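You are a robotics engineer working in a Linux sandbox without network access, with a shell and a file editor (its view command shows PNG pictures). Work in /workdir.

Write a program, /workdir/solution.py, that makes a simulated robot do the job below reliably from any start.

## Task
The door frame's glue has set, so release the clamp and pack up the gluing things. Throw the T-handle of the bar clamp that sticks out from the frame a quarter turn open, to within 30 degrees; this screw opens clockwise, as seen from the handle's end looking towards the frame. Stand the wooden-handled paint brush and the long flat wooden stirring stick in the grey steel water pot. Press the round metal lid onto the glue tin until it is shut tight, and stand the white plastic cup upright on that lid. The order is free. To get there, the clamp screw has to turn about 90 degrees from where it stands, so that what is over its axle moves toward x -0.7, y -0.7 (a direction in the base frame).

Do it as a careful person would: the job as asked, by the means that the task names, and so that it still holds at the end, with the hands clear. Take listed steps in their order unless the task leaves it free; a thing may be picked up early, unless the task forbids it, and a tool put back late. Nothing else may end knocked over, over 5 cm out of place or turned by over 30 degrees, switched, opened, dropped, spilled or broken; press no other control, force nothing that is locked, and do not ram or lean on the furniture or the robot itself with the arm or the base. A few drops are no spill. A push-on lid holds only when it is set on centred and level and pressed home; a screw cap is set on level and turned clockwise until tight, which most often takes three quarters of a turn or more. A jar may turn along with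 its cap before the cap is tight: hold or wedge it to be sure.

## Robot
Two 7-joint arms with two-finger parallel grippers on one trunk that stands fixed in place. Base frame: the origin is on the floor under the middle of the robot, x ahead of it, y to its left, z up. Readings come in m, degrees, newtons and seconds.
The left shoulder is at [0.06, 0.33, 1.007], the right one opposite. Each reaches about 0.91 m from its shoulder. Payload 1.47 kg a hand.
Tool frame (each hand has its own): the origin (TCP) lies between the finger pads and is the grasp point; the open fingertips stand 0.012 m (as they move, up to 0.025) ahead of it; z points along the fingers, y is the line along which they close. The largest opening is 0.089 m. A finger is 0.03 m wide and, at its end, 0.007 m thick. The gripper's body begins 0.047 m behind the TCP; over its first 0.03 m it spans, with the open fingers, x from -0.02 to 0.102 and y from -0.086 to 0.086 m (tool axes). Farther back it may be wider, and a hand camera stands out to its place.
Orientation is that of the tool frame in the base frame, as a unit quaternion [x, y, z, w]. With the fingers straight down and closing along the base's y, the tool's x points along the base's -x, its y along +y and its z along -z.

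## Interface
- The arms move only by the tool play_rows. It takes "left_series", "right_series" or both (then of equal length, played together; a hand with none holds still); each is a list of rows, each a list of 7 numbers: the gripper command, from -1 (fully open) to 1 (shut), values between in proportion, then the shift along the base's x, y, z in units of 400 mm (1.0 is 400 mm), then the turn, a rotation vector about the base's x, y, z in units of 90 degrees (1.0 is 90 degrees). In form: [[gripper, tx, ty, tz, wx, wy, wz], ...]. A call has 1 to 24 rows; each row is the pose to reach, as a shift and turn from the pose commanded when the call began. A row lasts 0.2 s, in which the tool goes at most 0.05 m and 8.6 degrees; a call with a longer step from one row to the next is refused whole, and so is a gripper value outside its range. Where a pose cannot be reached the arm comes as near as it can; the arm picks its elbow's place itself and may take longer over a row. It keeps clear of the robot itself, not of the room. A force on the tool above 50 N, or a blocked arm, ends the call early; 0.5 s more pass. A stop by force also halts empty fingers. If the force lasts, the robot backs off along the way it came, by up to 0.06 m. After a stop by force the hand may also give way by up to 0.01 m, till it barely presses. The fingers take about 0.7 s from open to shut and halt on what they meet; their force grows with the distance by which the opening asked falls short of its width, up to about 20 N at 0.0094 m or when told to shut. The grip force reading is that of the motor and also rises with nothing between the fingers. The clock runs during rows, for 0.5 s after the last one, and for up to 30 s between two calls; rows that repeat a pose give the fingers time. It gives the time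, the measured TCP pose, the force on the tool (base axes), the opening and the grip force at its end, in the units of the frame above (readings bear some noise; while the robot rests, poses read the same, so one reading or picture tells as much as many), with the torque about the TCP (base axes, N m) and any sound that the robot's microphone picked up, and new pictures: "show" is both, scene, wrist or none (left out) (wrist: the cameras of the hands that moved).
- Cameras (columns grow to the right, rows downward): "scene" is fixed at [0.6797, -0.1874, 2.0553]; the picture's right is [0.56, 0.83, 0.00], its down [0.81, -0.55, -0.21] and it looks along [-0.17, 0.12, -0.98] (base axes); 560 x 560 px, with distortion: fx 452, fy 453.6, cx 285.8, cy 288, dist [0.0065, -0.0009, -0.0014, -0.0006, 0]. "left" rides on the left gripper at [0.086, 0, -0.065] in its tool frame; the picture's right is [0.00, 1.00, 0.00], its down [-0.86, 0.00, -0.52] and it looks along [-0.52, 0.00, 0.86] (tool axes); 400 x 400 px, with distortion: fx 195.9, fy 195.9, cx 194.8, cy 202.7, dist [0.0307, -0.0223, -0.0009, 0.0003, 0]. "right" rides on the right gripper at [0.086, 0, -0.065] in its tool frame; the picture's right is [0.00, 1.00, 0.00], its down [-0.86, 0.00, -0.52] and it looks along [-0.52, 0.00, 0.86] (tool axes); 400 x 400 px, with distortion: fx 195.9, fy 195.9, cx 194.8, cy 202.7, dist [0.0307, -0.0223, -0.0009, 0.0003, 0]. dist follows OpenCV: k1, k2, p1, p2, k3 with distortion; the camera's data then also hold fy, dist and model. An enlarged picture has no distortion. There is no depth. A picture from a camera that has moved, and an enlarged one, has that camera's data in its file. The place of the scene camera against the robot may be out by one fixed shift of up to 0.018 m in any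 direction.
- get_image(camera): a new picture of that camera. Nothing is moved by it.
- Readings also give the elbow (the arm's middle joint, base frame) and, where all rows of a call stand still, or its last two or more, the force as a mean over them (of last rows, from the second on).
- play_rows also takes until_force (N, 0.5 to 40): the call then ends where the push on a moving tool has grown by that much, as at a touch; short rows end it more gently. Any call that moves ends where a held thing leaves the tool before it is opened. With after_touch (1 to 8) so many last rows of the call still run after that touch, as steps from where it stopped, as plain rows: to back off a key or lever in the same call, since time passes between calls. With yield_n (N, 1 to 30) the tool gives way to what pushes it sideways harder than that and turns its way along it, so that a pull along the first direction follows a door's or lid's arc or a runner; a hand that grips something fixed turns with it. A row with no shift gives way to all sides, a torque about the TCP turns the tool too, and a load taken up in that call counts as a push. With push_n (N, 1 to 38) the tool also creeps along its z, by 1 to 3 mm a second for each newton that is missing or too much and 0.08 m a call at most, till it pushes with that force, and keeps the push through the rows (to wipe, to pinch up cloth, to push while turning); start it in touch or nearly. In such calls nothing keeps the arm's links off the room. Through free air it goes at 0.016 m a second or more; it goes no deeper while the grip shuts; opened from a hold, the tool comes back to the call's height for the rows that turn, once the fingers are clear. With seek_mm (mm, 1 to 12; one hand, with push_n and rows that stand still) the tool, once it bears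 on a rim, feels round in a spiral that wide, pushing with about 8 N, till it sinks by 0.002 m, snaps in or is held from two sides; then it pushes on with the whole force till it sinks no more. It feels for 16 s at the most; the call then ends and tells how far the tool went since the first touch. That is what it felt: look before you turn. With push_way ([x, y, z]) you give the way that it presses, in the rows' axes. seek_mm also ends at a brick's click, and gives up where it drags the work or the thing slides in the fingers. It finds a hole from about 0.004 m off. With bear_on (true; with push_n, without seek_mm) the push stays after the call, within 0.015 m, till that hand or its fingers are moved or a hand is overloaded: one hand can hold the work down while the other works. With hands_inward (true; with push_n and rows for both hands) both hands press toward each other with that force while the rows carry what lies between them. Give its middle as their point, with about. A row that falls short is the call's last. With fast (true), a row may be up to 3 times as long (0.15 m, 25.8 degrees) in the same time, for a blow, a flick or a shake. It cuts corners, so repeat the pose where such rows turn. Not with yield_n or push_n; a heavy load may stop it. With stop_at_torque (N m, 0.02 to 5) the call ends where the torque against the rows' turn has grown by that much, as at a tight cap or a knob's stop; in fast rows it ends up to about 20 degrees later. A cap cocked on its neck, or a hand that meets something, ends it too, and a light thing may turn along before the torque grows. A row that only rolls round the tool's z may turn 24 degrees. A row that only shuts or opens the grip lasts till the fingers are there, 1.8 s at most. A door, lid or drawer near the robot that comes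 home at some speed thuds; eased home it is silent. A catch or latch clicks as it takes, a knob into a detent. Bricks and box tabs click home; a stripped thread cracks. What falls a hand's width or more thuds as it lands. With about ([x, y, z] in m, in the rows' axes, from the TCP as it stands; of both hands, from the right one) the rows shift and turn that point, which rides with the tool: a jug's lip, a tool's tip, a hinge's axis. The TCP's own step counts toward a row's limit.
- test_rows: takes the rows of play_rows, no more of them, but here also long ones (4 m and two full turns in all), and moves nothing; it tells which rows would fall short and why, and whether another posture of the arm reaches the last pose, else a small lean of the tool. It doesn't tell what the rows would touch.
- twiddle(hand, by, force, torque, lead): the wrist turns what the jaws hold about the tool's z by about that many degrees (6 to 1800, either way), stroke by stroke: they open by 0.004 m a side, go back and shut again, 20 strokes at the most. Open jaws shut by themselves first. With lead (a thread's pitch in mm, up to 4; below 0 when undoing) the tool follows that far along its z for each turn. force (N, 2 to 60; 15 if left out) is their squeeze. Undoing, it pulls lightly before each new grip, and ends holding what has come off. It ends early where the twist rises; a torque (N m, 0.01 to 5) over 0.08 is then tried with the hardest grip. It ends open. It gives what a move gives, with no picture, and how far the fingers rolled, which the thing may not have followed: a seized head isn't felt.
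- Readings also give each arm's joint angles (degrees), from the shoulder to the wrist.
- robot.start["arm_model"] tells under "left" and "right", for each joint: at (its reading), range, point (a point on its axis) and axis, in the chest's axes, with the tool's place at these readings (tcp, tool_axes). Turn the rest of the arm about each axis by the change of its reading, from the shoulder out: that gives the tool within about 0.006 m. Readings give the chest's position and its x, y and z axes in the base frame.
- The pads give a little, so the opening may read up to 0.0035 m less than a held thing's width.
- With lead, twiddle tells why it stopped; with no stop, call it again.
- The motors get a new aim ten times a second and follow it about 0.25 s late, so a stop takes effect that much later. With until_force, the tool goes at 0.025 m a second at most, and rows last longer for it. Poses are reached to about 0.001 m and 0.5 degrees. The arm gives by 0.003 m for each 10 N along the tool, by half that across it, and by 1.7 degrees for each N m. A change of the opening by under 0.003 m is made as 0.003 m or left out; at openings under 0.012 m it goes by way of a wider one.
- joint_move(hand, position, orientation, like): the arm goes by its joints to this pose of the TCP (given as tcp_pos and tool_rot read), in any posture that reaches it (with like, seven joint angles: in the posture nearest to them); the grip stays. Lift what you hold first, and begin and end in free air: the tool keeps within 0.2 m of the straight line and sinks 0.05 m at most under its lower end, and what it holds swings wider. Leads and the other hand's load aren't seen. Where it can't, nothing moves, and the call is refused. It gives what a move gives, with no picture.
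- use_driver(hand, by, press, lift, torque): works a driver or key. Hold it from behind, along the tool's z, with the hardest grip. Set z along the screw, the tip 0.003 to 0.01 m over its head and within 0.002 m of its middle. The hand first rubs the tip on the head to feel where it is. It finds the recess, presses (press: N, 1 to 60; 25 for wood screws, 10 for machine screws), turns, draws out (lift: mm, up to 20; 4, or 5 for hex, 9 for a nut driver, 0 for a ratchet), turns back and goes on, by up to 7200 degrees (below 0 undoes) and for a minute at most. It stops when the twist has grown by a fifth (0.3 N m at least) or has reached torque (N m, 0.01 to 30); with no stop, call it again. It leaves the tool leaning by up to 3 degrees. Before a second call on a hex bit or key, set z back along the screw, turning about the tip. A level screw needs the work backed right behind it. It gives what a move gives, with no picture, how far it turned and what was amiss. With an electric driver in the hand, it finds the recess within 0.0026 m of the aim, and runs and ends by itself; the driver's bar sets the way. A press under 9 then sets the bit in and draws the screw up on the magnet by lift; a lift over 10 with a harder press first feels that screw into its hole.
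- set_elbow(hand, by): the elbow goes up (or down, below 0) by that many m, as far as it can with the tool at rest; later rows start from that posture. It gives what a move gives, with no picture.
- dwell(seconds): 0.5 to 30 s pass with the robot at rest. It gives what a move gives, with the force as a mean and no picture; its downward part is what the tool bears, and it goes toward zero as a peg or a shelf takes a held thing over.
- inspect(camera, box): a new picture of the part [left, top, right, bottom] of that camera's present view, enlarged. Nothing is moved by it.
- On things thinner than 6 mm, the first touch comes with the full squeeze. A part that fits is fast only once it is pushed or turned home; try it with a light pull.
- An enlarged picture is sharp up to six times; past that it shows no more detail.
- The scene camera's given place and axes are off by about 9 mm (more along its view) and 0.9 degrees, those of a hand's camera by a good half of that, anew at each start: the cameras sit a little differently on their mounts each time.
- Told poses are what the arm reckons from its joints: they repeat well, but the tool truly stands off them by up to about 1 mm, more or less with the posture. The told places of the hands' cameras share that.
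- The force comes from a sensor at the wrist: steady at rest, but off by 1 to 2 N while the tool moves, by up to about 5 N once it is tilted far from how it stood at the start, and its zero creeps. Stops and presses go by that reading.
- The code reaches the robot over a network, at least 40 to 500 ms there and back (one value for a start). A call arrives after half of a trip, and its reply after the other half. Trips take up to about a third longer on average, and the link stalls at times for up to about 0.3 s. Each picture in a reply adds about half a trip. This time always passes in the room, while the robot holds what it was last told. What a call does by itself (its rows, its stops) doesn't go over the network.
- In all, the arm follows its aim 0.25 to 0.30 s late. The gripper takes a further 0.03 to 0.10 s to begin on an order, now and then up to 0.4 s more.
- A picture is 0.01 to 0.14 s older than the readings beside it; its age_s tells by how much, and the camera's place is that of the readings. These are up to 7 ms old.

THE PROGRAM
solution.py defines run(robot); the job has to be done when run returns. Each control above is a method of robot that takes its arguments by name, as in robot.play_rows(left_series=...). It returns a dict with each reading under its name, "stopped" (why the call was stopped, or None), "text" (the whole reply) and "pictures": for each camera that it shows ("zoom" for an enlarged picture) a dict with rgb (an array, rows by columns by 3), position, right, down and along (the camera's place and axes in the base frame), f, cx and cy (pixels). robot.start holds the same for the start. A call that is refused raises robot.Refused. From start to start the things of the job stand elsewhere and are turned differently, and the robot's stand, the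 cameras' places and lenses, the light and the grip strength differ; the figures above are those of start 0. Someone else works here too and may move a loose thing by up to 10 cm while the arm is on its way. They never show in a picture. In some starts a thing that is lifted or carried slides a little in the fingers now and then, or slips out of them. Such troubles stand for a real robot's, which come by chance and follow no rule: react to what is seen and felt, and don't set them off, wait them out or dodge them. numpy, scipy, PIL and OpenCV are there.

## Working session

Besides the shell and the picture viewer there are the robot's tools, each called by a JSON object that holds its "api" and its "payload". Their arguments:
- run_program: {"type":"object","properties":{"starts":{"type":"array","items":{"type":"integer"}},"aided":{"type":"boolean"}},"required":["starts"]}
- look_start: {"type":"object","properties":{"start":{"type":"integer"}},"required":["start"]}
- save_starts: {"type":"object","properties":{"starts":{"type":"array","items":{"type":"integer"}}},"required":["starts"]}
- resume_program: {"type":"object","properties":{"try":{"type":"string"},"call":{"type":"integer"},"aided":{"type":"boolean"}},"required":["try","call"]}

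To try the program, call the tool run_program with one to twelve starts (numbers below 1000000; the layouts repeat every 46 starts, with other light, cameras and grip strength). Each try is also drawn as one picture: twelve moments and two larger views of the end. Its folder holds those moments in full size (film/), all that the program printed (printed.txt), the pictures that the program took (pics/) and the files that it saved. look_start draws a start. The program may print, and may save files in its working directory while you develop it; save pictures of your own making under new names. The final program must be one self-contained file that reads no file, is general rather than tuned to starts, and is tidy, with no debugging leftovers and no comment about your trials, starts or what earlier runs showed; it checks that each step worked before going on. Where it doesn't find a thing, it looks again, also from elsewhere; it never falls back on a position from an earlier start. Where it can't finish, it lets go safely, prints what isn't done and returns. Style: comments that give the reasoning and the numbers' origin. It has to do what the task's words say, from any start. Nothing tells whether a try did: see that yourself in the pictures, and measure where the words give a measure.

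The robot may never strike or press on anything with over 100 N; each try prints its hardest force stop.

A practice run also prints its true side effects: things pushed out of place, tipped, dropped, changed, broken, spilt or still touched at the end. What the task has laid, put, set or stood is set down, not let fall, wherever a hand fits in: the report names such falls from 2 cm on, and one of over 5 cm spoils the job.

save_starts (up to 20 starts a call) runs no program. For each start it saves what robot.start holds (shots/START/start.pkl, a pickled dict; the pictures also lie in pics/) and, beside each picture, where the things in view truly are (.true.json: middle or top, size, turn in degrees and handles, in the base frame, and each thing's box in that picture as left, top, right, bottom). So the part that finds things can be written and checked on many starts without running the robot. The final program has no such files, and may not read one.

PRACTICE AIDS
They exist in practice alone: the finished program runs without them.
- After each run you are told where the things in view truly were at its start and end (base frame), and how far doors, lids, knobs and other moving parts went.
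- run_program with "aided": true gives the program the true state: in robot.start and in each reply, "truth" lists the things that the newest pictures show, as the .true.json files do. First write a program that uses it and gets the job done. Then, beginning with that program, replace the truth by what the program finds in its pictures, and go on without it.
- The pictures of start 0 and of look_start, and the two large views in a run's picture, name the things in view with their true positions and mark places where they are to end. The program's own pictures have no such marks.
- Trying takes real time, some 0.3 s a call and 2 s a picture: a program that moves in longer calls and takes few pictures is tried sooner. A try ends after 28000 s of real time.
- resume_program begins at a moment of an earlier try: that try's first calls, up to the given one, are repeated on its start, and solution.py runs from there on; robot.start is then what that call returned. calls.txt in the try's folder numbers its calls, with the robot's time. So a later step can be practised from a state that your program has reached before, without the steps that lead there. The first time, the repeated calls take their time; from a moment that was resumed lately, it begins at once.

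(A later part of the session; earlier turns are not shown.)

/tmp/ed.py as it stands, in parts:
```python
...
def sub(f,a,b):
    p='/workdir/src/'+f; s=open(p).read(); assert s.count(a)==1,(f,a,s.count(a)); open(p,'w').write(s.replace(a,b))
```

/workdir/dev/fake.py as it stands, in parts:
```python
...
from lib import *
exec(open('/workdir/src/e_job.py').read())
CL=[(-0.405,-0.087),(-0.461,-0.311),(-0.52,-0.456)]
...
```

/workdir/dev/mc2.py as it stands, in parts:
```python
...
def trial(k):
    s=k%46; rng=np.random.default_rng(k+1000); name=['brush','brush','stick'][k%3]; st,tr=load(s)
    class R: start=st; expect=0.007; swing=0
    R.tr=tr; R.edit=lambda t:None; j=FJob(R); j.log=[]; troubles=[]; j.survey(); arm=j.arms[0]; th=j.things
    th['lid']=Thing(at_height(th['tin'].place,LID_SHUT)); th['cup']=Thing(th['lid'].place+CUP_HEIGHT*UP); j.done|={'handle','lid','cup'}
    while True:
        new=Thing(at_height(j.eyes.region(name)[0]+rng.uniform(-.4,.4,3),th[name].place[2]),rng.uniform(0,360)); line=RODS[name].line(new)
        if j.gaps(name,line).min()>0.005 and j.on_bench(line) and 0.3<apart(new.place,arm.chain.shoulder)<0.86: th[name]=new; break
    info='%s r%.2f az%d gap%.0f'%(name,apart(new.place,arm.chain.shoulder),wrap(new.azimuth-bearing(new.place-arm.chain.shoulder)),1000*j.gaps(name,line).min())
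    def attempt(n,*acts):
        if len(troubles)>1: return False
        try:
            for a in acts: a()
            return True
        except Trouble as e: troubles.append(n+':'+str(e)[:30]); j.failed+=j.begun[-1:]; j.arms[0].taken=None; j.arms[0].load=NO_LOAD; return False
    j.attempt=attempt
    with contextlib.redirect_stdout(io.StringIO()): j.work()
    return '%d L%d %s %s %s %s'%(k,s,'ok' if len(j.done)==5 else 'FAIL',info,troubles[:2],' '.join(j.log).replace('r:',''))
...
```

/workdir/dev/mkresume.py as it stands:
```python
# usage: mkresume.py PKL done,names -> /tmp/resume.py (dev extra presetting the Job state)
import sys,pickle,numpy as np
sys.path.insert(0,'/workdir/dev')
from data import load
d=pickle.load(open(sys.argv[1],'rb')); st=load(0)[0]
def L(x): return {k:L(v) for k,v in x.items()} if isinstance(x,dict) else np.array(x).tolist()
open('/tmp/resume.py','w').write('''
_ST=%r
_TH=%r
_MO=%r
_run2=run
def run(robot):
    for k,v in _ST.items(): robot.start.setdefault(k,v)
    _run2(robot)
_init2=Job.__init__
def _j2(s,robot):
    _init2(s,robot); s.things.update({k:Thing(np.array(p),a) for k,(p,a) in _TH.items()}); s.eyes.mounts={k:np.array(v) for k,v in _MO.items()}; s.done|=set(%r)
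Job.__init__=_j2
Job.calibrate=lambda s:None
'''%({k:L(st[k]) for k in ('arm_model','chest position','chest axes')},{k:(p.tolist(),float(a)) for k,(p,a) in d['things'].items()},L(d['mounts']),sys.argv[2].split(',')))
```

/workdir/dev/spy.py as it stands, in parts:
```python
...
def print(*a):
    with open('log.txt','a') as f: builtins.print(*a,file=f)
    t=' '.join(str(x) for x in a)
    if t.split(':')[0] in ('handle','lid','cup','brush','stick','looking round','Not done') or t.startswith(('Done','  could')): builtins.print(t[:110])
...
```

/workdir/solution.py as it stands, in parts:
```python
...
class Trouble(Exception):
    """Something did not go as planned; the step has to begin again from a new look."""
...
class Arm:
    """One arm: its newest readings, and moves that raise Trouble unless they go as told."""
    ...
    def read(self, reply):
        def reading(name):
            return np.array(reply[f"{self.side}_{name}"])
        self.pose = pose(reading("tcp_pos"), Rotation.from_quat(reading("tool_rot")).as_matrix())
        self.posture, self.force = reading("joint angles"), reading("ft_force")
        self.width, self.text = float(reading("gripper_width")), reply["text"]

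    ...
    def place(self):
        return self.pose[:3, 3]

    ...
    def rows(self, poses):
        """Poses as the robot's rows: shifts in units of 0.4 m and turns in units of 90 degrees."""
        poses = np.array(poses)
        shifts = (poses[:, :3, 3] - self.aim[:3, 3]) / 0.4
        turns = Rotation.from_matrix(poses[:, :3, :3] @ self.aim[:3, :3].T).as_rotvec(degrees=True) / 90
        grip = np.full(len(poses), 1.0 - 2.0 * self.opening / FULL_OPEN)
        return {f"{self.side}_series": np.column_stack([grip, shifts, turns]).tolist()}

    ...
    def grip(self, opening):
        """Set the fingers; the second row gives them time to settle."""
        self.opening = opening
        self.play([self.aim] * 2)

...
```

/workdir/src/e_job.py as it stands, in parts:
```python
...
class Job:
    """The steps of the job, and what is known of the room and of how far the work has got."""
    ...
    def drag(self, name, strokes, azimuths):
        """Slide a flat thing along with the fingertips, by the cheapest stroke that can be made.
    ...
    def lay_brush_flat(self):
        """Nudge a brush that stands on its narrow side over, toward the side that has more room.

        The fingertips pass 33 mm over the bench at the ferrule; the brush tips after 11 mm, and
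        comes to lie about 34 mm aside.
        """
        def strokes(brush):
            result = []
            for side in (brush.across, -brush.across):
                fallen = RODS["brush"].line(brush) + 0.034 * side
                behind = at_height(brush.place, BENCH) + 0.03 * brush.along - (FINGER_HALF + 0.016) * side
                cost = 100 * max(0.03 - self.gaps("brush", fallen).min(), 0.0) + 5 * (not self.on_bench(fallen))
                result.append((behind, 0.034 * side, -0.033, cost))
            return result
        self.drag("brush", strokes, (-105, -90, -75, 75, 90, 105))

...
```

```bash
cd /workdir; grep -h -A1 "left the tool; the commanded" runs/02[2-6]*/log.txt | grep MOVED | sed 's/rel .* tilt/tilt/; s/^ *#[0-9]*([0-9]*) MOVED//' | cut -c1-120; grep -c "left the tool" runs/02[2-6]*/printed.txt | grep -v ':0' | wc -l;  grep -h "left the tool" runs/02[2-6]*/printed.txt | cut -d: -f1 | sort | uniq -c
```

```text
 stirring stick [ 0.732 -0.518  0.914] -> [ 0.692 -0.458  0.804] tilt 0 yaw 26.0 w 0.0
 paint brush [ 0.542 -0.431  0.918] -> [ 0.785 -0.718  0.808] tilt 177 yaw -171.0 w 0.0
 stirring stick [ 0.731 -0.517  0.844] -> [ 0.715 -0.531  0.804] tilt 0 yaw 38.0 w 0.0
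 paint brush [ 0.547 -0.377  0.848] -> [ 0.566 -0.361  0.808] tilt 0 yaw -134.0 w 0.0
 paint brush [ 0.565 -0.463  0.848] -> [ 0.566 -0.452  0.808] tilt 0 yaw -62.0 w 0.0
 paint brush [ 0.625 -0.414  0.808] -> [ 0.629 -0.407  0.808] tilt 0 yaw 165.0 w 0.0
 stirring stick [ 0.278 -0.93   0.914] -> [ 0.13  -0.802  0.805] tilt 1 yaw 109.0 w 0.0
 paint brush [ 0.258 -0.796  0.847] -> [ 0.275 -0.787  0.808] tilt 0 yaw -150.0 w 0.0
 stirring stick [ 0.278 -0.929  0.844] -> [ 0.292 -0.927  0.804] tilt 0 yaw 34.0 w 0.0
 paint brush [ 0.675 -0.579  0.843] -> [ 0.696 -0.547  0.808] tilt 0 yaw -97.0 w 0.0
 stirring stick [ 0.65  -0.197  0.804] -> [ 0.646 -0.197  0.804] tilt 0 yaw 180.0 w 0.0
 paint brush [ 0.611 -0.463  0.918] -> [ 0.595 -0.52   0.808] tilt 0 yaw 96.0 w 0.0
 paint brush [ 0.626 -0.296  0.917] -> [ 0.583 -0.308  0.824] tilt 89 yaw 41.0 w 0.0
 stirring stick [ 0.848 -0.467  0.914] -> [ 0.785 -0.446  0.804] tilt 180 yaw 12.0 w 0.0
 stirring stick [ 0.784 -0.446  0.844] -> [ 0.775 -0.447  0.804] tilt 180 yaw 14.0 w 0.0
14
      9 brush
      9 stick
```

```bash
cd /workdir/dev; sed -e 's/name=\[.brush.,.brush.,.stick.\]\[k%3\]/name="brush"/' -e 's/th\[name\].place\[2\]),rng/ON_EDGE),rng/' -e 's/0.3<apart(new.place,arm.chain.shoulder)<0.86/0.3<apart(new.place,arm.chain.shoulder)<0.8/' mc2.py > mc3.py; time python3 mc3.py 0 46 > /tmp/mc3.txt; grep -c " ok " /tmp/mc3.txt; grep -v " ok " /tmp/mc3.txt | cut -c1-200; head -3 /tmp/mc3.txt | cut -c1-200
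```

```text
41
5 L5 FAIL brush r0.78 az-36 gap37 ['brush:no way within reach', 'brush:no way within reach'] DRAG-stick 4.4(5,-90,30) DRAG-brush DRAG-brush
14 L14 FAIL brush r0.67 az136 gap6 ['brush:no way within reach', 'brush:no way within reach'] DRAG-brush 7.3(0.0,-75,0.0) DRAG-brush brush DRAG-brush brush
22 L22 FAIL brush r0.76 az-6 gap93 ['brush:no way within reach', 'brush:no way within reach'] DRAG-brush DRAG-brush
32 L32 FAIL brush r0.80 az143 gap26 ['brush:no way within reach', 'brush:no way within reach'] DRAG-stick 4.5(4,90,30) DRAG-brush 4.7(1,-90,55) DRAG-brush brush DRAG-brush brush
42 L42 FAIL brush r0.50 az131 gap11 ['brush:no way within reach', 'brush:no way within reach'] DRAG-brush 7.8(1,-75,15) DRAG-brush brush DRAG-brush brush
0 L0 ok brush r0.69 az-64 gap34 [] DRAG-brush 1.6(0.0,75,15) brush 0.7(1,-0.06,30) 0.4(320,) stick 1.3(-1,-0.07,30) 0.8(305,)
1 L1 ok brush r0.46 az-111 gap61 [] DRAG-brush 1.2(1,105,0.0) brush 0.9(1,-0.06,30) 0.5(200,) stick 4.0(-1,-0.07,0.0) 1.2(200,)
2 L2 ok brush r0.57 az-140 gap78 [] DRAG-brush 1.2(0.0,105,0.0) brush 1.9(1,-0.04,15) 0.8(280,) stick 1.6(-1,-0.07,30) 1.2(280,)
real	2m43.347s
user	5m18.046s
sys	0m0.590s
```

```bash
cd /workdir; python3 - <<'E'
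exec(open('/tmp/ed.py').read())
sub('e_job.py','''self.drag("brush", strokes, (-105, -90, -75, 75, 90, 105))''','''self.drag("brush", strokes, range(0, 360, 15))''')
E
cd dev; python3 mc3.py k 5 14 22 32 42 | cut -c1-200; cd ..; cat > dev/drop.py <<'E'

# dev only: lets a carried rod fall now and then, to see where it lands and whether it is found again
_left={'brush':4,'stick':3}; _now=[None]; _rng=[None]
_pick=Job.pick_rod
def _p(s,name,styles):
    if _rng[0] is None: _rng[0]=np.random.default_rng(int(s.things['pot'].place[0]*1e5))
    r=_pick(s,name,styles)
    if _left[name]>0: _now[0]=[name,int(_rng[0].integers(1,14))]
    return r
Job.pick_rod=_p
_play=Arm.play
def _pl(s,poses,retries=3,**o):
    if _now[0] and s.taken and not o:
        name,k=_now[0]
        if k<len(poses) and k<20:
            _now[0]=None; _left[name]-=1; chunk=poses[:k+3]; rows=s.rows(chunk); key=s.side+'_series'
            for r in rows[key][k:]: r[0]=-0.2
            rep=s.robot.play_rows(**rows); s.read(rep); s.aim=s.pose; s.taken_=s.taken
            t=s.taken; s.taken=None; s.grip(0.05); s.grip(0.0); s.taken=t
            tr=s.robot.raw.get('paint brush' if name=='brush' else 'stirring stick')
            print('DROP',name,'hand',s.place.round(2),'->',tr['centre'],tr['tilt'],tr['yaw'])
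            raise Trouble('test drop')
        _now[0][1]=max(k-len(poses),0)
    elif not s.taken: _now[0]=None
    return _play(s,poses,retries,**o)
Arm.play=_pl
E
python3 dev/build.py dev/spy.py dev/drop.py; python3 -c "import ast;ast.parse(open('solution.py').read())"
```

```text
5 L5 ok brush r0.78 az-36 gap37 [] DRAG-stick 4.4(5,-90,30) DRAG-brush 8.3(1,15,30) DRAG-brush 9.2(1,30,30) brush 2.0(1,-0.06,30) 0.3(240,) stick 2.7(-1,-0.04,0.0) 0.5(240,)
14 L14 FAIL brush r0.67 az136 gap6 ['brush:no way within reach', 'brush:no way within reach'] DRAG-brush 7.3(0.0,285,0.0) DRAG-brush brush DRAG-brush brush
22 L22 ok brush r0.76 az-6 gap93 [] DRAG-brush 3.0(0.0,0.0,30) brush 1.0(1,-0.06,45) 0.5(240,) stick 3.0(1,-0.07,30) 1.1(240,)
32 L32 FAIL brush r0.80 az143 gap26 ['brush:no way within reach', 'brush:no way within reach'] DRAG-stick 4.5(4,90,30) DRAG-brush 4.7(1,270,55) DRAG-brush brush DRAG-brush brush
42 L42 FAIL brush r0.50 az131 gap11 ['brush:no way within reach', 'brush:no way within reach'] DRAG-brush 7.3(1,180,15) DRAG-brush brush DRAG-brush brush
```

{"api": "run_program", "payload": {"starts": [322,325,329,333,336,340,343,347,351,355,360,364], "aided": true}}

```text
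start 322: the program ran to its end; ended at 699 s after 561 calls; force stops 0; side effects: none; picture: runs/028_start322/film.png
truly, at the start (base frame, m): clamp screw middle [0.495, 0.322, 0.824], turned to -0.0 degrees (shut -5400.0, open 1980.0); paint brush middle [0.546, -0.461, 0.808], turned -53.0 degrees; brush water pot middle [0.38, -0.27, 0.847], turned -37.0 degrees; glue tin middle [0.551, -0.158, 0.869], turned 52.0 degrees; stirring stick middle [0.785, -0.437, 0.804], turned 176.0 degrees; glue cup middle [0.773, -0.154, 0.838], turned 52.0 degrees; tin lid middle [0.665, -0.085, 0.847], turned 45.0 degrees; tape measure middle [0.354, -0.396, 0.833], turned 85.0 degrees
truly, at the end (base frame, m): clamp screw middle [0.496, 0.321, 0.824], turned to 89.8 degrees (shut -5400.0, open 1980.0); paint brush middle [0.383, -0.268, 0.914], turned 120.0 degrees; brush water pot middle [0.38, -0.27, 0.847], turned -37.0 degrees; glue tin middle [0.551, -0.158, 0.869], turned 52.0 degrees; stirring stick middle [0.567, -0.437, 0.81], turned 119.0 degrees; glue cup middle [0.55, -0.156, 0.98], turned 52.0 degrees; tin lid middle [0.551, -0.158, 0.938], turned 46.0 degrees
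truly, parts that move: clamp screw turns from -5400 (shut) to 1980 (open) degrees: -0 at the start, -0 to 89.8 on the way, 89.8 at the end; clamp jaw slides from -60 (shut) to 22 (open) mm: -0 at the start, -0 to 1 on the way, 1 at the end
brush: right arm: stopped in row 5 (right hand): the held thing left the tool; the commanded pose is now the m
brush: test drop
brush: test drop
brush: test drop
brush: test drop
stick: right arm: stopped in row 3 (right hand): the held thing left the tool; the commanded pose is now the m
stick: test drop
stick: test drop
stick: test drop
stick: the stick is not where it was
stick: the stick is not where it was
stick: the stick is not where it was
stick: the stick is not where it was
Not done: stand the stick in the pot.

start 325: the program ran to its end; ended at 800 s after 474 calls; force stops 0; side effects: glue brush was dropped, not set down; picture: runs/028_start325/film.png
truly, at the start (base frame, m): clamp screw middle [0.627, -0.172, 0.824], turned to -0.0 degrees (shut -5400.0, open 1980.0); paint brush middle [0.201, -0.83, 0.808], turned -4.0 degrees; brush water pot middle [0.107, -0.605, 0.847], turned -179.0 degrees; glue tin middle [0.296, -0.54, 0.869], turned 32.0 degrees; stirring stick middle [0.37, -0.8, 0.804], turned 90.0 degrees; glue cup middle [0.494, -0.724, 0.838], turned -114.0 degrees; tin lid middle [0.46, -0.58, 0.847], turned 0.0 degrees
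truly, at the end (base frame, m): clamp screw middle [0.627, -0.173, 0.824], turned to 89.5 degrees (shut -5400.0, open 1980.0); paint brush middle [0.088, -0.596, 0.908], turned -24.0 degrees; brush water pot middle [0.107, -0.605, 0.847], turned -179.0 degrees; glue tin middle [0.296, -0.54, 0.869], turned 32.0 degrees; stirring stick middle [0.107, -0.564, 0.944], turned 110.0 degrees; glue cup middle [0.297, -0.54, 0.98], turned -109.0 degrees; tin lid middle [0.296, -0.54, 0.938], turned -23.0 degrees; tape measure middle [0.02, -0.58, 0.833], turned 40.0 degrees; cotton rag middle [-0.198, -0.638, 0.801], its own corners [[-0.297, -0.773, 0.801], [-0.063, -0.729, 0.801], [-0.103, -0.511, 0.801], [-0.336, -0.555, 0.801]], 100% lying open; red pencil middle [-0.033, -0.787, 0.803], turned 70.0 degrees
truly, parts that move: clamp screw turns from -5400 (shut) to 1980 (open) degrees: -0 at the start, -0 to 89.5 on the way, 89.5 at the end; clamp jaw slides from -60 (shut) to 22 (open) mm: -0 at the start, -0 to 1 on the way, 1 at the end
brush: test drop
brush: test drop
brush: test drop
brush: test drop
stick: test drop
stick: test drop
stick: test drop
stick: right arm: stopped in row 6 (right hand): the held thing left the tool; the commanded pose is now the m

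start 329: the program ran to its end; ended at 620 s after 507 calls; force stops 0; side effects: glue brush was dropped, not set down; picture: runs/028_start329/film.png
truly, at the start (base frame, m): clamp screw middle [0.495, 0.322, 0.824], turned to -0.0 degrees (shut -5400.0, open 1980.0); paint brush middle [0.638, -0.466, 0.808], turned 126.0 degrees; brush water pot middle [0.501, -0.49, 0.847], turned -42.0 degrees; glue tin middle [0.502, -0.266, 0.869], turned -49.0 degrees; stirring stick middle [0.922, -0.458, 0.804], turned 56.0 degrees; glue cup middle [0.897, -0.286, 0.838], turned -82.0 degrees; tin lid middle [0.665, -0.085, 0.847], turned 45.0 degrees; tape measure middle [0.354, -0.396, 0.833], turned 85.0 degrees
truly, at the end (base frame, m): clamp screw middle [0.496, 0.321, 0.824], turned to 93.3 degrees (shut -5400.0, open 1980.0); paint brush middle [0.547, -0.534, 0.824], turned 89.0 degrees; brush water pot middle [0.501, -0.49, 0.847], turned -42.0 degrees; glue tin middle [0.502, -0.266, 0.869], turned -49.0 degrees; stirring stick middle [0.524, -0.536, 0.934], turned 115.0 degrees; glue cup middle [0.501, -0.271, 0.98], turned -82.0 degrees; tin lid middle [0.502, -0.266, 0.938], turned 46.0 degrees; wooden mallet middle [0.587, -0.799, 0.83], turned 120.0 degrees; red pencil middle [0.463, -0.58, 0.803], turned 115.0 degrees; cotton rag middle [0.24, -0.591, 0.801], its own corners [[0.266, -0.757, 0.801], [0.4, -0.56, 0.801], [0.218, -0.434, 0.801], [0.084, -0.63, 0.801]], 100% lying open; tape measure middle [0.354, -0.396, 0.833], turned 85.0 degrees
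truly, parts that move: clamp screw turns from -5400 (shut) to 1980 (open) degrees: -0 at the start, -0 to 93.3 on the way, 93.3 at the end; clamp jaw slides from -60 (shut) to 22 (open) mm: -0 at the start, -0 to 1 on the way, 1 at the end
brush: test drop
brush: test drop
brush: test drop
brush: test drop
brush: no way within reach
brush: no way within reach
brush: no way within reach
brush: no way within reach
stick: right arm: stopped in row 5 (right hand): the held thing left the tool; the commanded pose is now the m
stick: test drop
stick: test drop
stick: test drop
Not done: stand the brush in the pot.

start 333: the program ran to its end; ended at 975 s after 624 calls; force stops 0; side effects: glue brush was dropped, not set down; picture: runs/028_start333/film.png
truly, at the start (base frame, m): clamp screw middle [0.495, 0.251, 0.824], turned to -0.0 degrees (shut -5400.0, open 1980.0); paint brush middle [0.634, -0.493, 0.808], turned 96.0 degrees; brush water pot middle [0.423, -0.395, 0.847], turned 71.0 degrees; glue tin middle [0.529, -0.323, 0.869], turned -142.0 degrees; stirring stick middle [0.791, -0.422, 0.804], turned -32.0 degrees; glue cup middle [0.884, -0.348, 0.838], turned 57.0 degrees; tin lid middle [0.665, -0.156, 0.847], turned 45.0 degrees; clamp jaw middle [0.678, 0.066, 0.784], slid to -0.0 (shut -0.06, open 0.022); tape measure middle [0.354, -0.467, 0.833], turned 85.0 degrees
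truly, at the end (base frame, m): clamp screw middle [0.496, 0.25, 0.824], turned to 88.8 degrees (shut -5400.0, open 1980.0); brush water pot middle [0.423, -0.395, 0.847], turned 72.0 degrees; glue tin middle [0.529, -0.323, 0.869], turned -142.0 degrees; stirring stick middle [0.744, -0.473, 0.81], turned -33.0 degrees; glue cup middle [0.531, -0.323, 0.98], turned 56.0 degrees; tin lid middle [0.529, -0.323, 0.938], turned 47.0 degrees; sill rail middle [1.051, -0.303, 0.822], turned 135.0 degrees
truly, parts that move: clamp screw turns from -5400 (shut) to 1980 (open) degrees: -0 at the start, -0 to 88.8 on the way, 88.8 at the end; clamp jaw slides from -60 (shut) to 22 (open) mm: -0 at the start, -0 to 1 on the way, 1 at the end
brush: test drop
brush: test drop
brush: test drop
brush: test drop
stick: test drop
stick: test drop
stick: right arm: stopped in row 6 (right hand): the held thing left the tool; the commanded pose is now the m
stick: the stick is not where it was
stick: the stick is not where it was
stick: the stick is not where it was
stick: the stick is not where it was
stick: the stick is not where it was
Not done: stand the stick in the pot.

start 336: the program ran to its end; ended at 760 s after 618 calls; force stops 0; side effects: none; picture: runs/028_start336/film.png
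truly, at the start (base frame, m): clamp screw middle [0.53, 0.357, 0.824], turned to -0.0 degrees (shut -5400.0, open 1980.0); paint brush middle [0.636, -0.334, 0.808], turned 57.0 degrees; brush water pot middle [0.484, -0.323, 0.847], turned 41.0 degrees; glue tin middle [0.573, -0.177, 0.869], turned 45.0 degrees; stirring stick middle [0.809, -0.306, 0.804], turned -147.0 degrees; glue cup middle [0.812, -0.148, 0.838], turned -140.0 degrees; tin lid middle [0.7, -0.05, 0.847], turned 45.0 degrees; tape measure middle [0.389, -0.361, 0.833], turned 85.0 degrees
truly, at the end (base frame, m): clamp screw middle [0.531, 0.356, 0.824], turned to 88.9 degrees (shut -5400.0, open 1980.0); paint brush middle [0.494, -0.342, 0.908], turned 118.0 degrees; brush water pot middle [0.484, -0.323, 0.847], turned 41.0 degrees; glue tin middle [0.573, -0.177, 0.869], turned 45.0 degrees; stirring stick middle [0.773, -0.157, 0.831], turned -116.0 degrees; glue cup middle [0.575, -0.177, 0.98], turned -141.0 degrees; tin lid middle [0.573, -0.177, 0.938], turned 43.0 degrees
truly, parts that move: clamp screw turns from -5400 (shut) to 1980 (open) degrees: -0 at the start, -0 to 88.9 on the way, 88.9 at the end; clamp jaw slides from -60 (shut) to 22 (open) mm: -0 at the start, -0 to 1 on the way, 1 at the end
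brush: test drop
brush: test drop
brush: test drop
brush: test drop
stick: test drop
stick: test drop
stick: the stick does not stay in one place
stick: the stick is not where it was
stick: the stick is not where it was
stick: the stick is not where it was
stick: the stick does not stay in one place
stick: the stick does not stay in one place
Not done: stand the stick in the pot.

start 340: the program ran to its end; ended at 683 s after 636 calls; force stops 0; side effects: none; picture: runs/028_start340/film.png
truly, at the start (base frame, m): clamp screw middle [0.627, -0.122, 0.824], turned to -0.0 degrees (shut -5400.0, open 1980.0); paint brush middle [0.093, -0.714, 0.808], turned -55.0 degrees; brush water pot middle [0.149, -0.484, 0.847], turned 107.0 degrees; glue tin middle [0.28, -0.53, 0.869], turned 0.0 degrees; stirring stick middle [0.302, -0.945, 0.804], turned 171.0 degrees; glue cup middle [0.452, -0.814, 0.838], turned -22.0 degrees; tin lid middle [0.46, -0.53, 0.847], turned 0.0 degrees
truly, at the end (base frame, m): clamp screw middle [0.627, -0.123, 0.824], turned to 89.8 degrees (shut -5400.0, open 1980.0); paint brush middle [-0.141, -0.943, 0.83], turned 160.0 degrees; brush water pot middle [0.149, -0.484, 0.847], turned 107.0 degrees; glue tin middle [0.28, -0.53, 0.869], turned 0.0 degrees; stirring stick middle [0.133, -0.628, 0.81], turned 113.0 degrees; glue cup middle [0.278, -0.53, 0.98], turned -22.0 degrees; tin lid middle [0.28, -0.53, 0.938], turned -19.0 degrees; red pencil middle [-0.033, -0.737, 0.803], turned 70.0 degrees; tape measure middle [0.02, -0.53, 0.833], turned 40.0 degrees
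truly, parts that move: clamp screw turns from -5400 (shut) to 1980 (open) degrees: -0 at the start, -0 to 89.8 on the way, 89.8 at the end; clamp jaw slides from -60 (shut) to 22 (open) mm: -0 at the start, -0 to 1 on the way, 1 at the end
brush: test drop
brush: test drop
brush: the brush is not where it was
brush: the brush does not stay in one place
brush: the brush is not where it was
brush: the brush is not where it was
brush: the brush is not where it was
brush: the brush is not where it was
stick: test drop
stick: test drop
stick: test drop
stick: the stick is not where it was
stick: the stick is not where it was
stick: the stick is not where it was
stick: the stick is not where it was
stick: the stick is not where it was
Not done: stand the brush in the pot.
Not done: stand the stick in the pot.

start 343: the program ran to its end; ended at 703 s after 516 calls; force stops 0; side effects: none; picture: runs/028_start343/film.png
truly, at the start (base frame, m): clamp screw middle [0.495, 0.322, 0.824], turned to -0.0 degrees (shut -5400.0, open 1980.0); paint brush middle [0.6, -0.424, 0.808], turned -126.0 degrees; brush water pot middle [0.442, -0.275, 0.847], turned 48.0 degrees; glue tin middle [0.577, -0.221, 0.869], turned -131.0 degrees; stirring stick middle [0.798, -0.377, 0.804], turned -149.0 degrees; glue cup middle [0.749, -0.207, 0.838], turned 84.0 degrees; tin lid middle [0.665, -0.085, 0.847], turned 45.0 degrees; tape measure middle [0.354, -0.396, 0.833], turned 85.0 degrees
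truly, at the end (base frame, m): clamp screw middle [0.496, 0.321, 0.824], turned to 91.7 degrees (shut -5400.0, open 1980.0); paint brush middle [0.431, -0.257, 0.908], turned -59.0 degrees; brush water pot middle [0.442, -0.275, 0.847], turned 48.0 degrees; glue tin middle [0.577, -0.221, 0.869], turned -131.0 degrees; stirring stick middle [0.463, -0.242, 0.944], turned 78.0 degrees; glue cup middle [0.577, -0.22, 0.98], turned 85.0 degrees; tin lid middle [0.577, -0.221, 0.938], turned 41.0 degrees
truly, parts that move: clamp screw turns from -5400 (shut) to 1980 (open) degrees: -0 at the start, -0 to 91.7 on the way, 91.7 at the end; clamp jaw slides from -60 (shut) to 22 (open) mm: -0 at the start, -0 to 1 on the way, 1 at the end
brush: test drop
brush: test drop
brush: test drop
brush: test drop
stick: test drop
stick: test drop
stick: test drop

start 347: the program ran to its end; ended at 588 s after 480 calls; force stops 0; side effects: none; picture: runs/028_start347/film.png
truly, at the start (base frame, m): clamp screw middle [0.578, -0.172, 0.824], turned to -0.0 degrees (shut -5400.0, open 1980.0); paint brush middle [0.059, -0.739, 0.808], turned 57.0 degrees; brush water pot middle [0.067, -0.54, 0.847], turned -13.0 degrees; glue tin middle [0.257, -0.633, 0.869], turned 8.0 degrees; stirring stick middle [0.263, -0.915, 0.804], turned 65.0 degrees; glue cup middle [0.412, -0.854, 0.838], turned 1.0 degrees; tin lid middle [0.41, -0.58, 0.847], turned 0.0 degrees; clamp jaw middle [0.576, -0.433, 0.784], slid to -0.0 (shut -0.06, open 0.022)
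truly, at the end (base frame, m): clamp screw middle [0.577, -0.173, 0.824], turned to 89.1 degrees (shut -5400.0, open 1980.0); paint brush middle [0.066, -0.517, 0.908], turned -89.0 degrees; brush water pot middle [0.067, -0.538, 0.847], turned -12.0 degrees; glue tin middle [0.257, -0.633, 0.869], turned 8.0 degrees; stirring stick middle [0.104, -0.521, 0.943], turned 45.0 degrees; glue cup middle [0.257, -0.635, 0.98], turned 1.0 degrees; tin lid middle [0.257, -0.633, 0.938], turned -20.0 degrees; tape measure middle [-0.03, -0.58, 0.833], turned 40.0 degrees; red pencil middle [-0.083, -0.787, 0.803], turned 70.0 degrees; cotton rag middle [-0.248, -0.638, 0.801], its own corners [[-0.347, -0.773, 0.801], [-0.113, -0.729, 0.801], [-0.153, -0.511, 0.801], [-0.386, -0.555, 0.801]], 100% lying open
truly, parts that move: clamp screw turns from -5400 (shut) to 1980 (open) degrees: -0 at the start, -0 to 89.1 on the way, 89.1 at the end; clamp jaw slides from -60 (shut) to 22 (open) mm: -0 at the start, -0 to 1 on the way, 1 at the end
brush: test drop
brush: test drop
brush: test drop
brush: test drop
stick: test drop
stick: test drop
stick: right arm: stopped in row 6 (right hand): the held thing left the tool; the commanded pose is now the m
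stick: test drop

start 351: the program ran to its end; ended at 753 s after 613 calls; force stops 0; side effects: none; picture: runs/028_start351/film.png
truly, at the start (base frame, m): clamp screw middle [0.495, 0.322, 0.824], turned to -0.0 degrees (shut -5400.0, open 1980.0); paint brush middle [0.654, -0.48, 0.808], turned -160.0 degrees; brush water pot middle [0.544, -0.412, 0.847], turned 53.0 degrees; glue tin middle [0.546, -0.17, 0.869], turned 153.0 degrees; stirring stick middle [0.757, -0.304, 0.804], turned 135.0 degrees; glue cup middle [0.897, -0.301, 0.838], turned 159.0 degrees; tin lid middle [0.665, -0.085, 0.847], turned 45.0 degrees; tape measure middle [0.354, -0.396, 0.833], turned 85.0 degrees
truly, at the end (base frame, m): clamp screw middle [0.496, 0.321, 0.824], turned to 91.9 degrees (shut -5400.0, open 1980.0); paint brush middle [0.548, -0.392, 0.908], turned -101.0 degrees; brush water pot middle [0.544, -0.413, 0.847], turned 53.0 degrees; glue tin middle [0.546, -0.17, 0.869], turned 153.0 degrees; stirring stick middle [0.547, -0.392, 0.948], turned -100.0 degrees; glue cup middle [0.545, -0.17, 0.98], turned 154.0 degrees; tin lid middle [0.546, -0.17, 0.938], turned 49.0 degrees
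truly, parts that move: clamp screw turns from -5400 (shut) to 1980 (open) degrees: -0 at the start, -0 to 91.9 on the way, 91.9 at the end; clamp jaw slides from -60 (shut) to 22 (open) mm: -0 at the start, -0 to 1 on the way, 1 at the end
brush: test drop
brush: test drop
brush: right arm: stopped in row 5 (right hand): the held thing left the tool; the commanded pose is now the m
brush: test drop
brush: the stick has been moved
brush: test drop
brush: right arm: stopped in row 6 (right hand): the held thing left the tool; the commanded pose is now the m
stick: test drop
stick: test drop
stick: test drop

start 355: the program ran to its end; ended at 629 s after 506 calls; force stops 0; side effects: glue brush was dropped, not set down; picture: runs/028_start355/film.png
truly, at the start (base frame, m): clamp screw middle [0.495, 0.322, 0.824], turned to -0.0 degrees (shut -5400.0, open 1980.0); paint brush middle [0.658, -0.401, 0.808], turned -73.0 degrees; brush water pot middle [0.498, -0.46, 0.847], turned 178.0 degrees; glue tin middle [0.478, -0.173, 0.869], turned 146.0 degrees; stirring stick middle [0.735, -0.287, 0.804], turned 125.0 degrees; glue cup middle [0.87, -0.284, 0.838], turned -42.0 degrees; tin lid middle [0.665, -0.085, 0.847], turned 45.0 degrees; tape measure middle [0.354, -0.396, 0.833], turned 85.0 degrees
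truly, at the end (base frame, m): clamp screw middle [0.496, 0.321, 0.824], turned to 90.6 degrees (shut -5400.0, open 1980.0); paint brush middle [0.51, -0.479, 0.908], turned 123.0 degrees; brush water pot middle [0.498, -0.462, 0.847], turned 178.0 degrees; glue tin middle [0.478, -0.173, 0.869], turned 146.0 degrees; stirring stick middle [0.519, -0.471, 0.948], turned -43.0 degrees; glue cup middle [0.478, -0.172, 0.98], turned -42.0 degrees; tin lid middle [0.478, -0.173, 0.938], turned 43.0 degrees
truly, parts that move: clamp screw turns from -5400 (shut) to 1980 (open) degrees: -0 at the start, -0 to 90.6 on the way, 90.6 at the end; clamp jaw slides from -60 (shut) to 22 (open) mm: -0 at the start, -0 to 1 on the way, 1 at the end
brush: test drop
brush: test drop
brush: test drop
brush: test drop
stick: test drop
stick: test drop
stick: test drop

start 360: the program ran to its end; ended at 709 s after 510 calls; force stops 0; side effects: glue brush was dropped, not set down; picture: runs/028_start360/film.png
truly, at the start (base frame, m): clamp screw middle [0.495, 0.322, 0.824], turned to -0.0 degrees (shut -5400.0, open 1980.0); paint brush middle [0.614, -0.448, 0.808], turned -145.0 degrees; brush water pot middle [0.489, -0.402, 0.847], turned -156.0 degrees; glue tin middle [0.554, -0.184, 0.869], turned 40.0 degrees; stirring stick middle [0.848, -0.498, 0.804], turned 34.0 degrees; glue cup middle [0.696, -0.234, 0.838], turned 173.0 degrees; tin lid middle [0.665, -0.085, 0.847], turned 45.0 degrees; tape measure middle [0.354, -0.396, 0.833], turned 85.0 degrees
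truly, at the end (base frame, m): clamp screw middle [0.496, 0.321, 0.824], turned to 90.0 degrees (shut -5400.0, open 1980.0); paint brush middle [0.484, -0.38, 0.908], turned -79.0 degrees; brush water pot middle [0.488, -0.401, 0.847], turned -156.0 degrees; glue tin middle [0.554, -0.184, 0.869], turned 40.0 degrees; stirring stick middle [0.524, -0.38, 0.94], turned -131.0 degrees; glue cup middle [0.554, -0.183, 0.98], turned 173.0 degrees; tin lid middle [0.554, -0.184, 0.938], turned 48.0 degrees
truly, parts that move: clamp screw turns from -5400 (shut) to 1980 (open) degrees: -0 at the start, -0 to 90 on the way, 90 at the end; clamp jaw slides from -60 (shut) to 22 (open) mm: -0 at the start, -0 to 1 on the way, 1 at the end
brush: test drop
brush: test drop
brush: test drop
brush: test drop
stick: test drop
stick: test drop
stick: test drop

start 364: the program ran to its end; ended at 719 s after 537 calls; force stops 0; side effects: none; picture: runs/028_start364/film.png
truly, at the start (base frame, m): clamp screw middle [0.53, 0.286, 0.824], turned to -0.0 degrees (shut -5400.0, open 1980.0); paint brush middle [0.675, -0.404, 0.808], turned 129.0 degrees; brush water pot middle [0.597, -0.511, 0.847], turned 56.0 degrees; glue tin middle [0.517, -0.286, 0.869], turned -56.0 degrees; stirring stick middle [0.73, -0.318, 0.804], turned 135.0 degrees; glue cup middle [0.877, -0.274, 0.838], turned 71.0 degrees; tin lid middle [0.7, -0.12, 0.847], turned 45.0 degrees; tape measure middle [0.389, -0.431, 0.833], turned 85.0 degrees
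truly, at the end (base frame, m): clamp screw middle [0.531, 0.286, 0.824], turned to 89.9 degrees (shut -5400.0, open 1980.0); paint brush middle [0.609, -0.494, 0.908], turned -124.0 degrees; brush water pot middle [0.597, -0.511, 0.847], turned 56.0 degrees; glue tin middle [0.517, -0.287, 0.869], turned -56.0 degrees; stirring stick middle [0.614, -0.5, 0.948], turned 49.0 degrees; glue cup middle [0.518, -0.286, 0.98], turned 72.0 degrees; tin lid middle [0.517, -0.287, 0.938], turned 47.0 degrees
truly, parts that move: clamp screw turns from -5400 (shut) to 1980 (open) degrees: -0 at the start, -0 to 89.9 on the way, 89.9 at the end; clamp jaw slides from -60 (shut) to 22 (open) mm: -0 at the start, -0 to 1 on the way, 1 at the end
brush: test drop
brush: test drop
brush: test drop
brush: test drop
stick: test drop
stick: test drop
stick: test drop
```

```bash
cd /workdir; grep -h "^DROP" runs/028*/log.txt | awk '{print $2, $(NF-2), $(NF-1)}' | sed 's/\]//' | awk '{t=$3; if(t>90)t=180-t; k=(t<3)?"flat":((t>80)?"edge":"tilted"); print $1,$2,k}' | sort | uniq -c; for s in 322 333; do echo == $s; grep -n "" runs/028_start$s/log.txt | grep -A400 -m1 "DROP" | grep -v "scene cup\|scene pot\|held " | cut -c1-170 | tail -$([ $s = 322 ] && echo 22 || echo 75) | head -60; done
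```

```text
     34 brush 0.808 flat
      3 brush 0.809 tilted
      2 brush 0.81 tilted
      3 brush 0.811 tilted
      1 brush 0.812 tilted
      1 brush 0.814 tilted
      1 brush 0.824 edge
      1 brush 0.83 tilted
     30 stick 0.804 flat
      2 stick 0.81 edge
      1 stick 0.828 tilted
      1 stick 0.831 edge
== 322
239:    stands brush True
240:    #519 scene stick not seen
241:    begin side  right None 0.31 off 0
242:    #526 right stick not seen
243:    begin side  right None 0.13 off 4
244:    #531 right stick err 127.1 -2.3 -13.0 az 179.5 s 0.80 WRONG
245:survey ['brush', 'cup', 'handle', 'lid'] []
246:    begin side  right (-1, -0.07, 0) 2.18 off 10
247:    #535 right stick not seen
248:    #536 scene stick not seen
249:stick: the stick is not where it was
252:    stands brush True
253:    #546 scene stick err 133.5 -1.8 -13.0 az 179.6 s 0.75 WRONG
254:survey ['brush', 'cup', 'handle', 'lid'] []
255:    begin side  right (-1, -0.07, 30) 1.11 off 0
256:    #550 right stick not seen
257:    #551 scene stick not seen
258:stick: the stick is not where it was
261:    stands brush True
262:    #561 scene stick err 119.2 -1.7 -13.0 az 179.5 s 0.74 WRONG
263:survey ['brush', 'cup', 'handle', 'lid'] []
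264:Not done: stand the stick in the pot.
== 333
206:    #445 right stick not seen
207:    begin side  right None 0.09 off 0
208:    #450 right stick not seen
209:    begin side  right None 0.72 off 1
210:    #453 right stick err 0.4 0.2 -13.0 az 0.2 s 1.00 WRONG
211:survey ['brush', 'cup', 'handle', 'lid'] []
212:    begin side  right (1, -0.035, 0) 2.94 off 0
213:    #457 right stick not seen
214:    #458 scene stick not seen
215:stick: the stick is not where it was
218:    stands brush True
219:    #470 scene stick not seen
220:    begin side  right None 0.4 off 0
221:    #477 right stick not seen
222:    begin side  right None 0.09 off 1
223:    #482 right stick not seen
224:    begin side  right None 0.72 off 0
225:    #485 right stick err 0.3 0.4 -13.0 az 0.2 s 1.00 WRONG
226:survey ['brush', 'cup', 'handle', 'lid'] []
227:    begin side  right (1, -0.035, 30) 5.1 off 5
228:    #491 right stick not seen
229:    #492 scene stick not seen
230:stick: the stick is not where it was
233:    stands brush True
234:    #505 scene stick not seen
235:    begin side  right None 0.4 off 0
236:    #512 right stick not seen
237:    begin side  right None 0.08 off 1
238:    #517 right stick not seen
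239:    begin side  right None 0.73 off 0
240:    #520 right stick err 1.2 0.4 -13.0 az 0.3 s 1.00 WRONG
241:survey ['brush', 'cup', 'handle', 'lid'] []
242:    begin side  right (-1, 0.0, 0) 5.33 off 4
243:    #524 right stick not seen
244:    #525 scene stick not seen
245:stick: the stick is not where it was
246:  #527 play_rows ['right hand out of reach, approached as far as the arm can: row 3 (row 3: the arm is stretched; short by 0.009 m and 0.0 degrees)']
249:    stands brush True
250:    #537 scene stick not seen
251:    begin side  right None 0.4 off 1
252:    #544 right stick not seen
253:    begin side  right None 0.09 off 1
254:    #549 right stick not seen
255:    begin side  right None 0.73 off 0
256:    #552 right stick err 0.3 0.2 -13.0 az 0.2 s 0.99 WRONG
257:survey ['brush', 'cup', 'handle', 'lid'] []
258:    begin side  right (1, -0.035, 0) 2.94 off 1
259:    #556 right stick not seen
260:    #557 scene stick not seen
261:stick: the stick is not where it was
264:    stands brush True
265:    #569 scene stick not seen
266:    begin side  right None 0.4 off 1
267:    #576 right stick not seen
268:    begin side  right None 0.09 off 0
269:    #581 right stick not seen
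270:    begin side  right None 0.72 off 1
271:    #584 right stick err 0.6 0.5 -13.0 az 0.3 s 1.00 WRONG
272:survey ['brush', 'cup', 'handle', 'lid'] []
273:    begin side  right (1, -0.035, 30) 5.07 off 5
```

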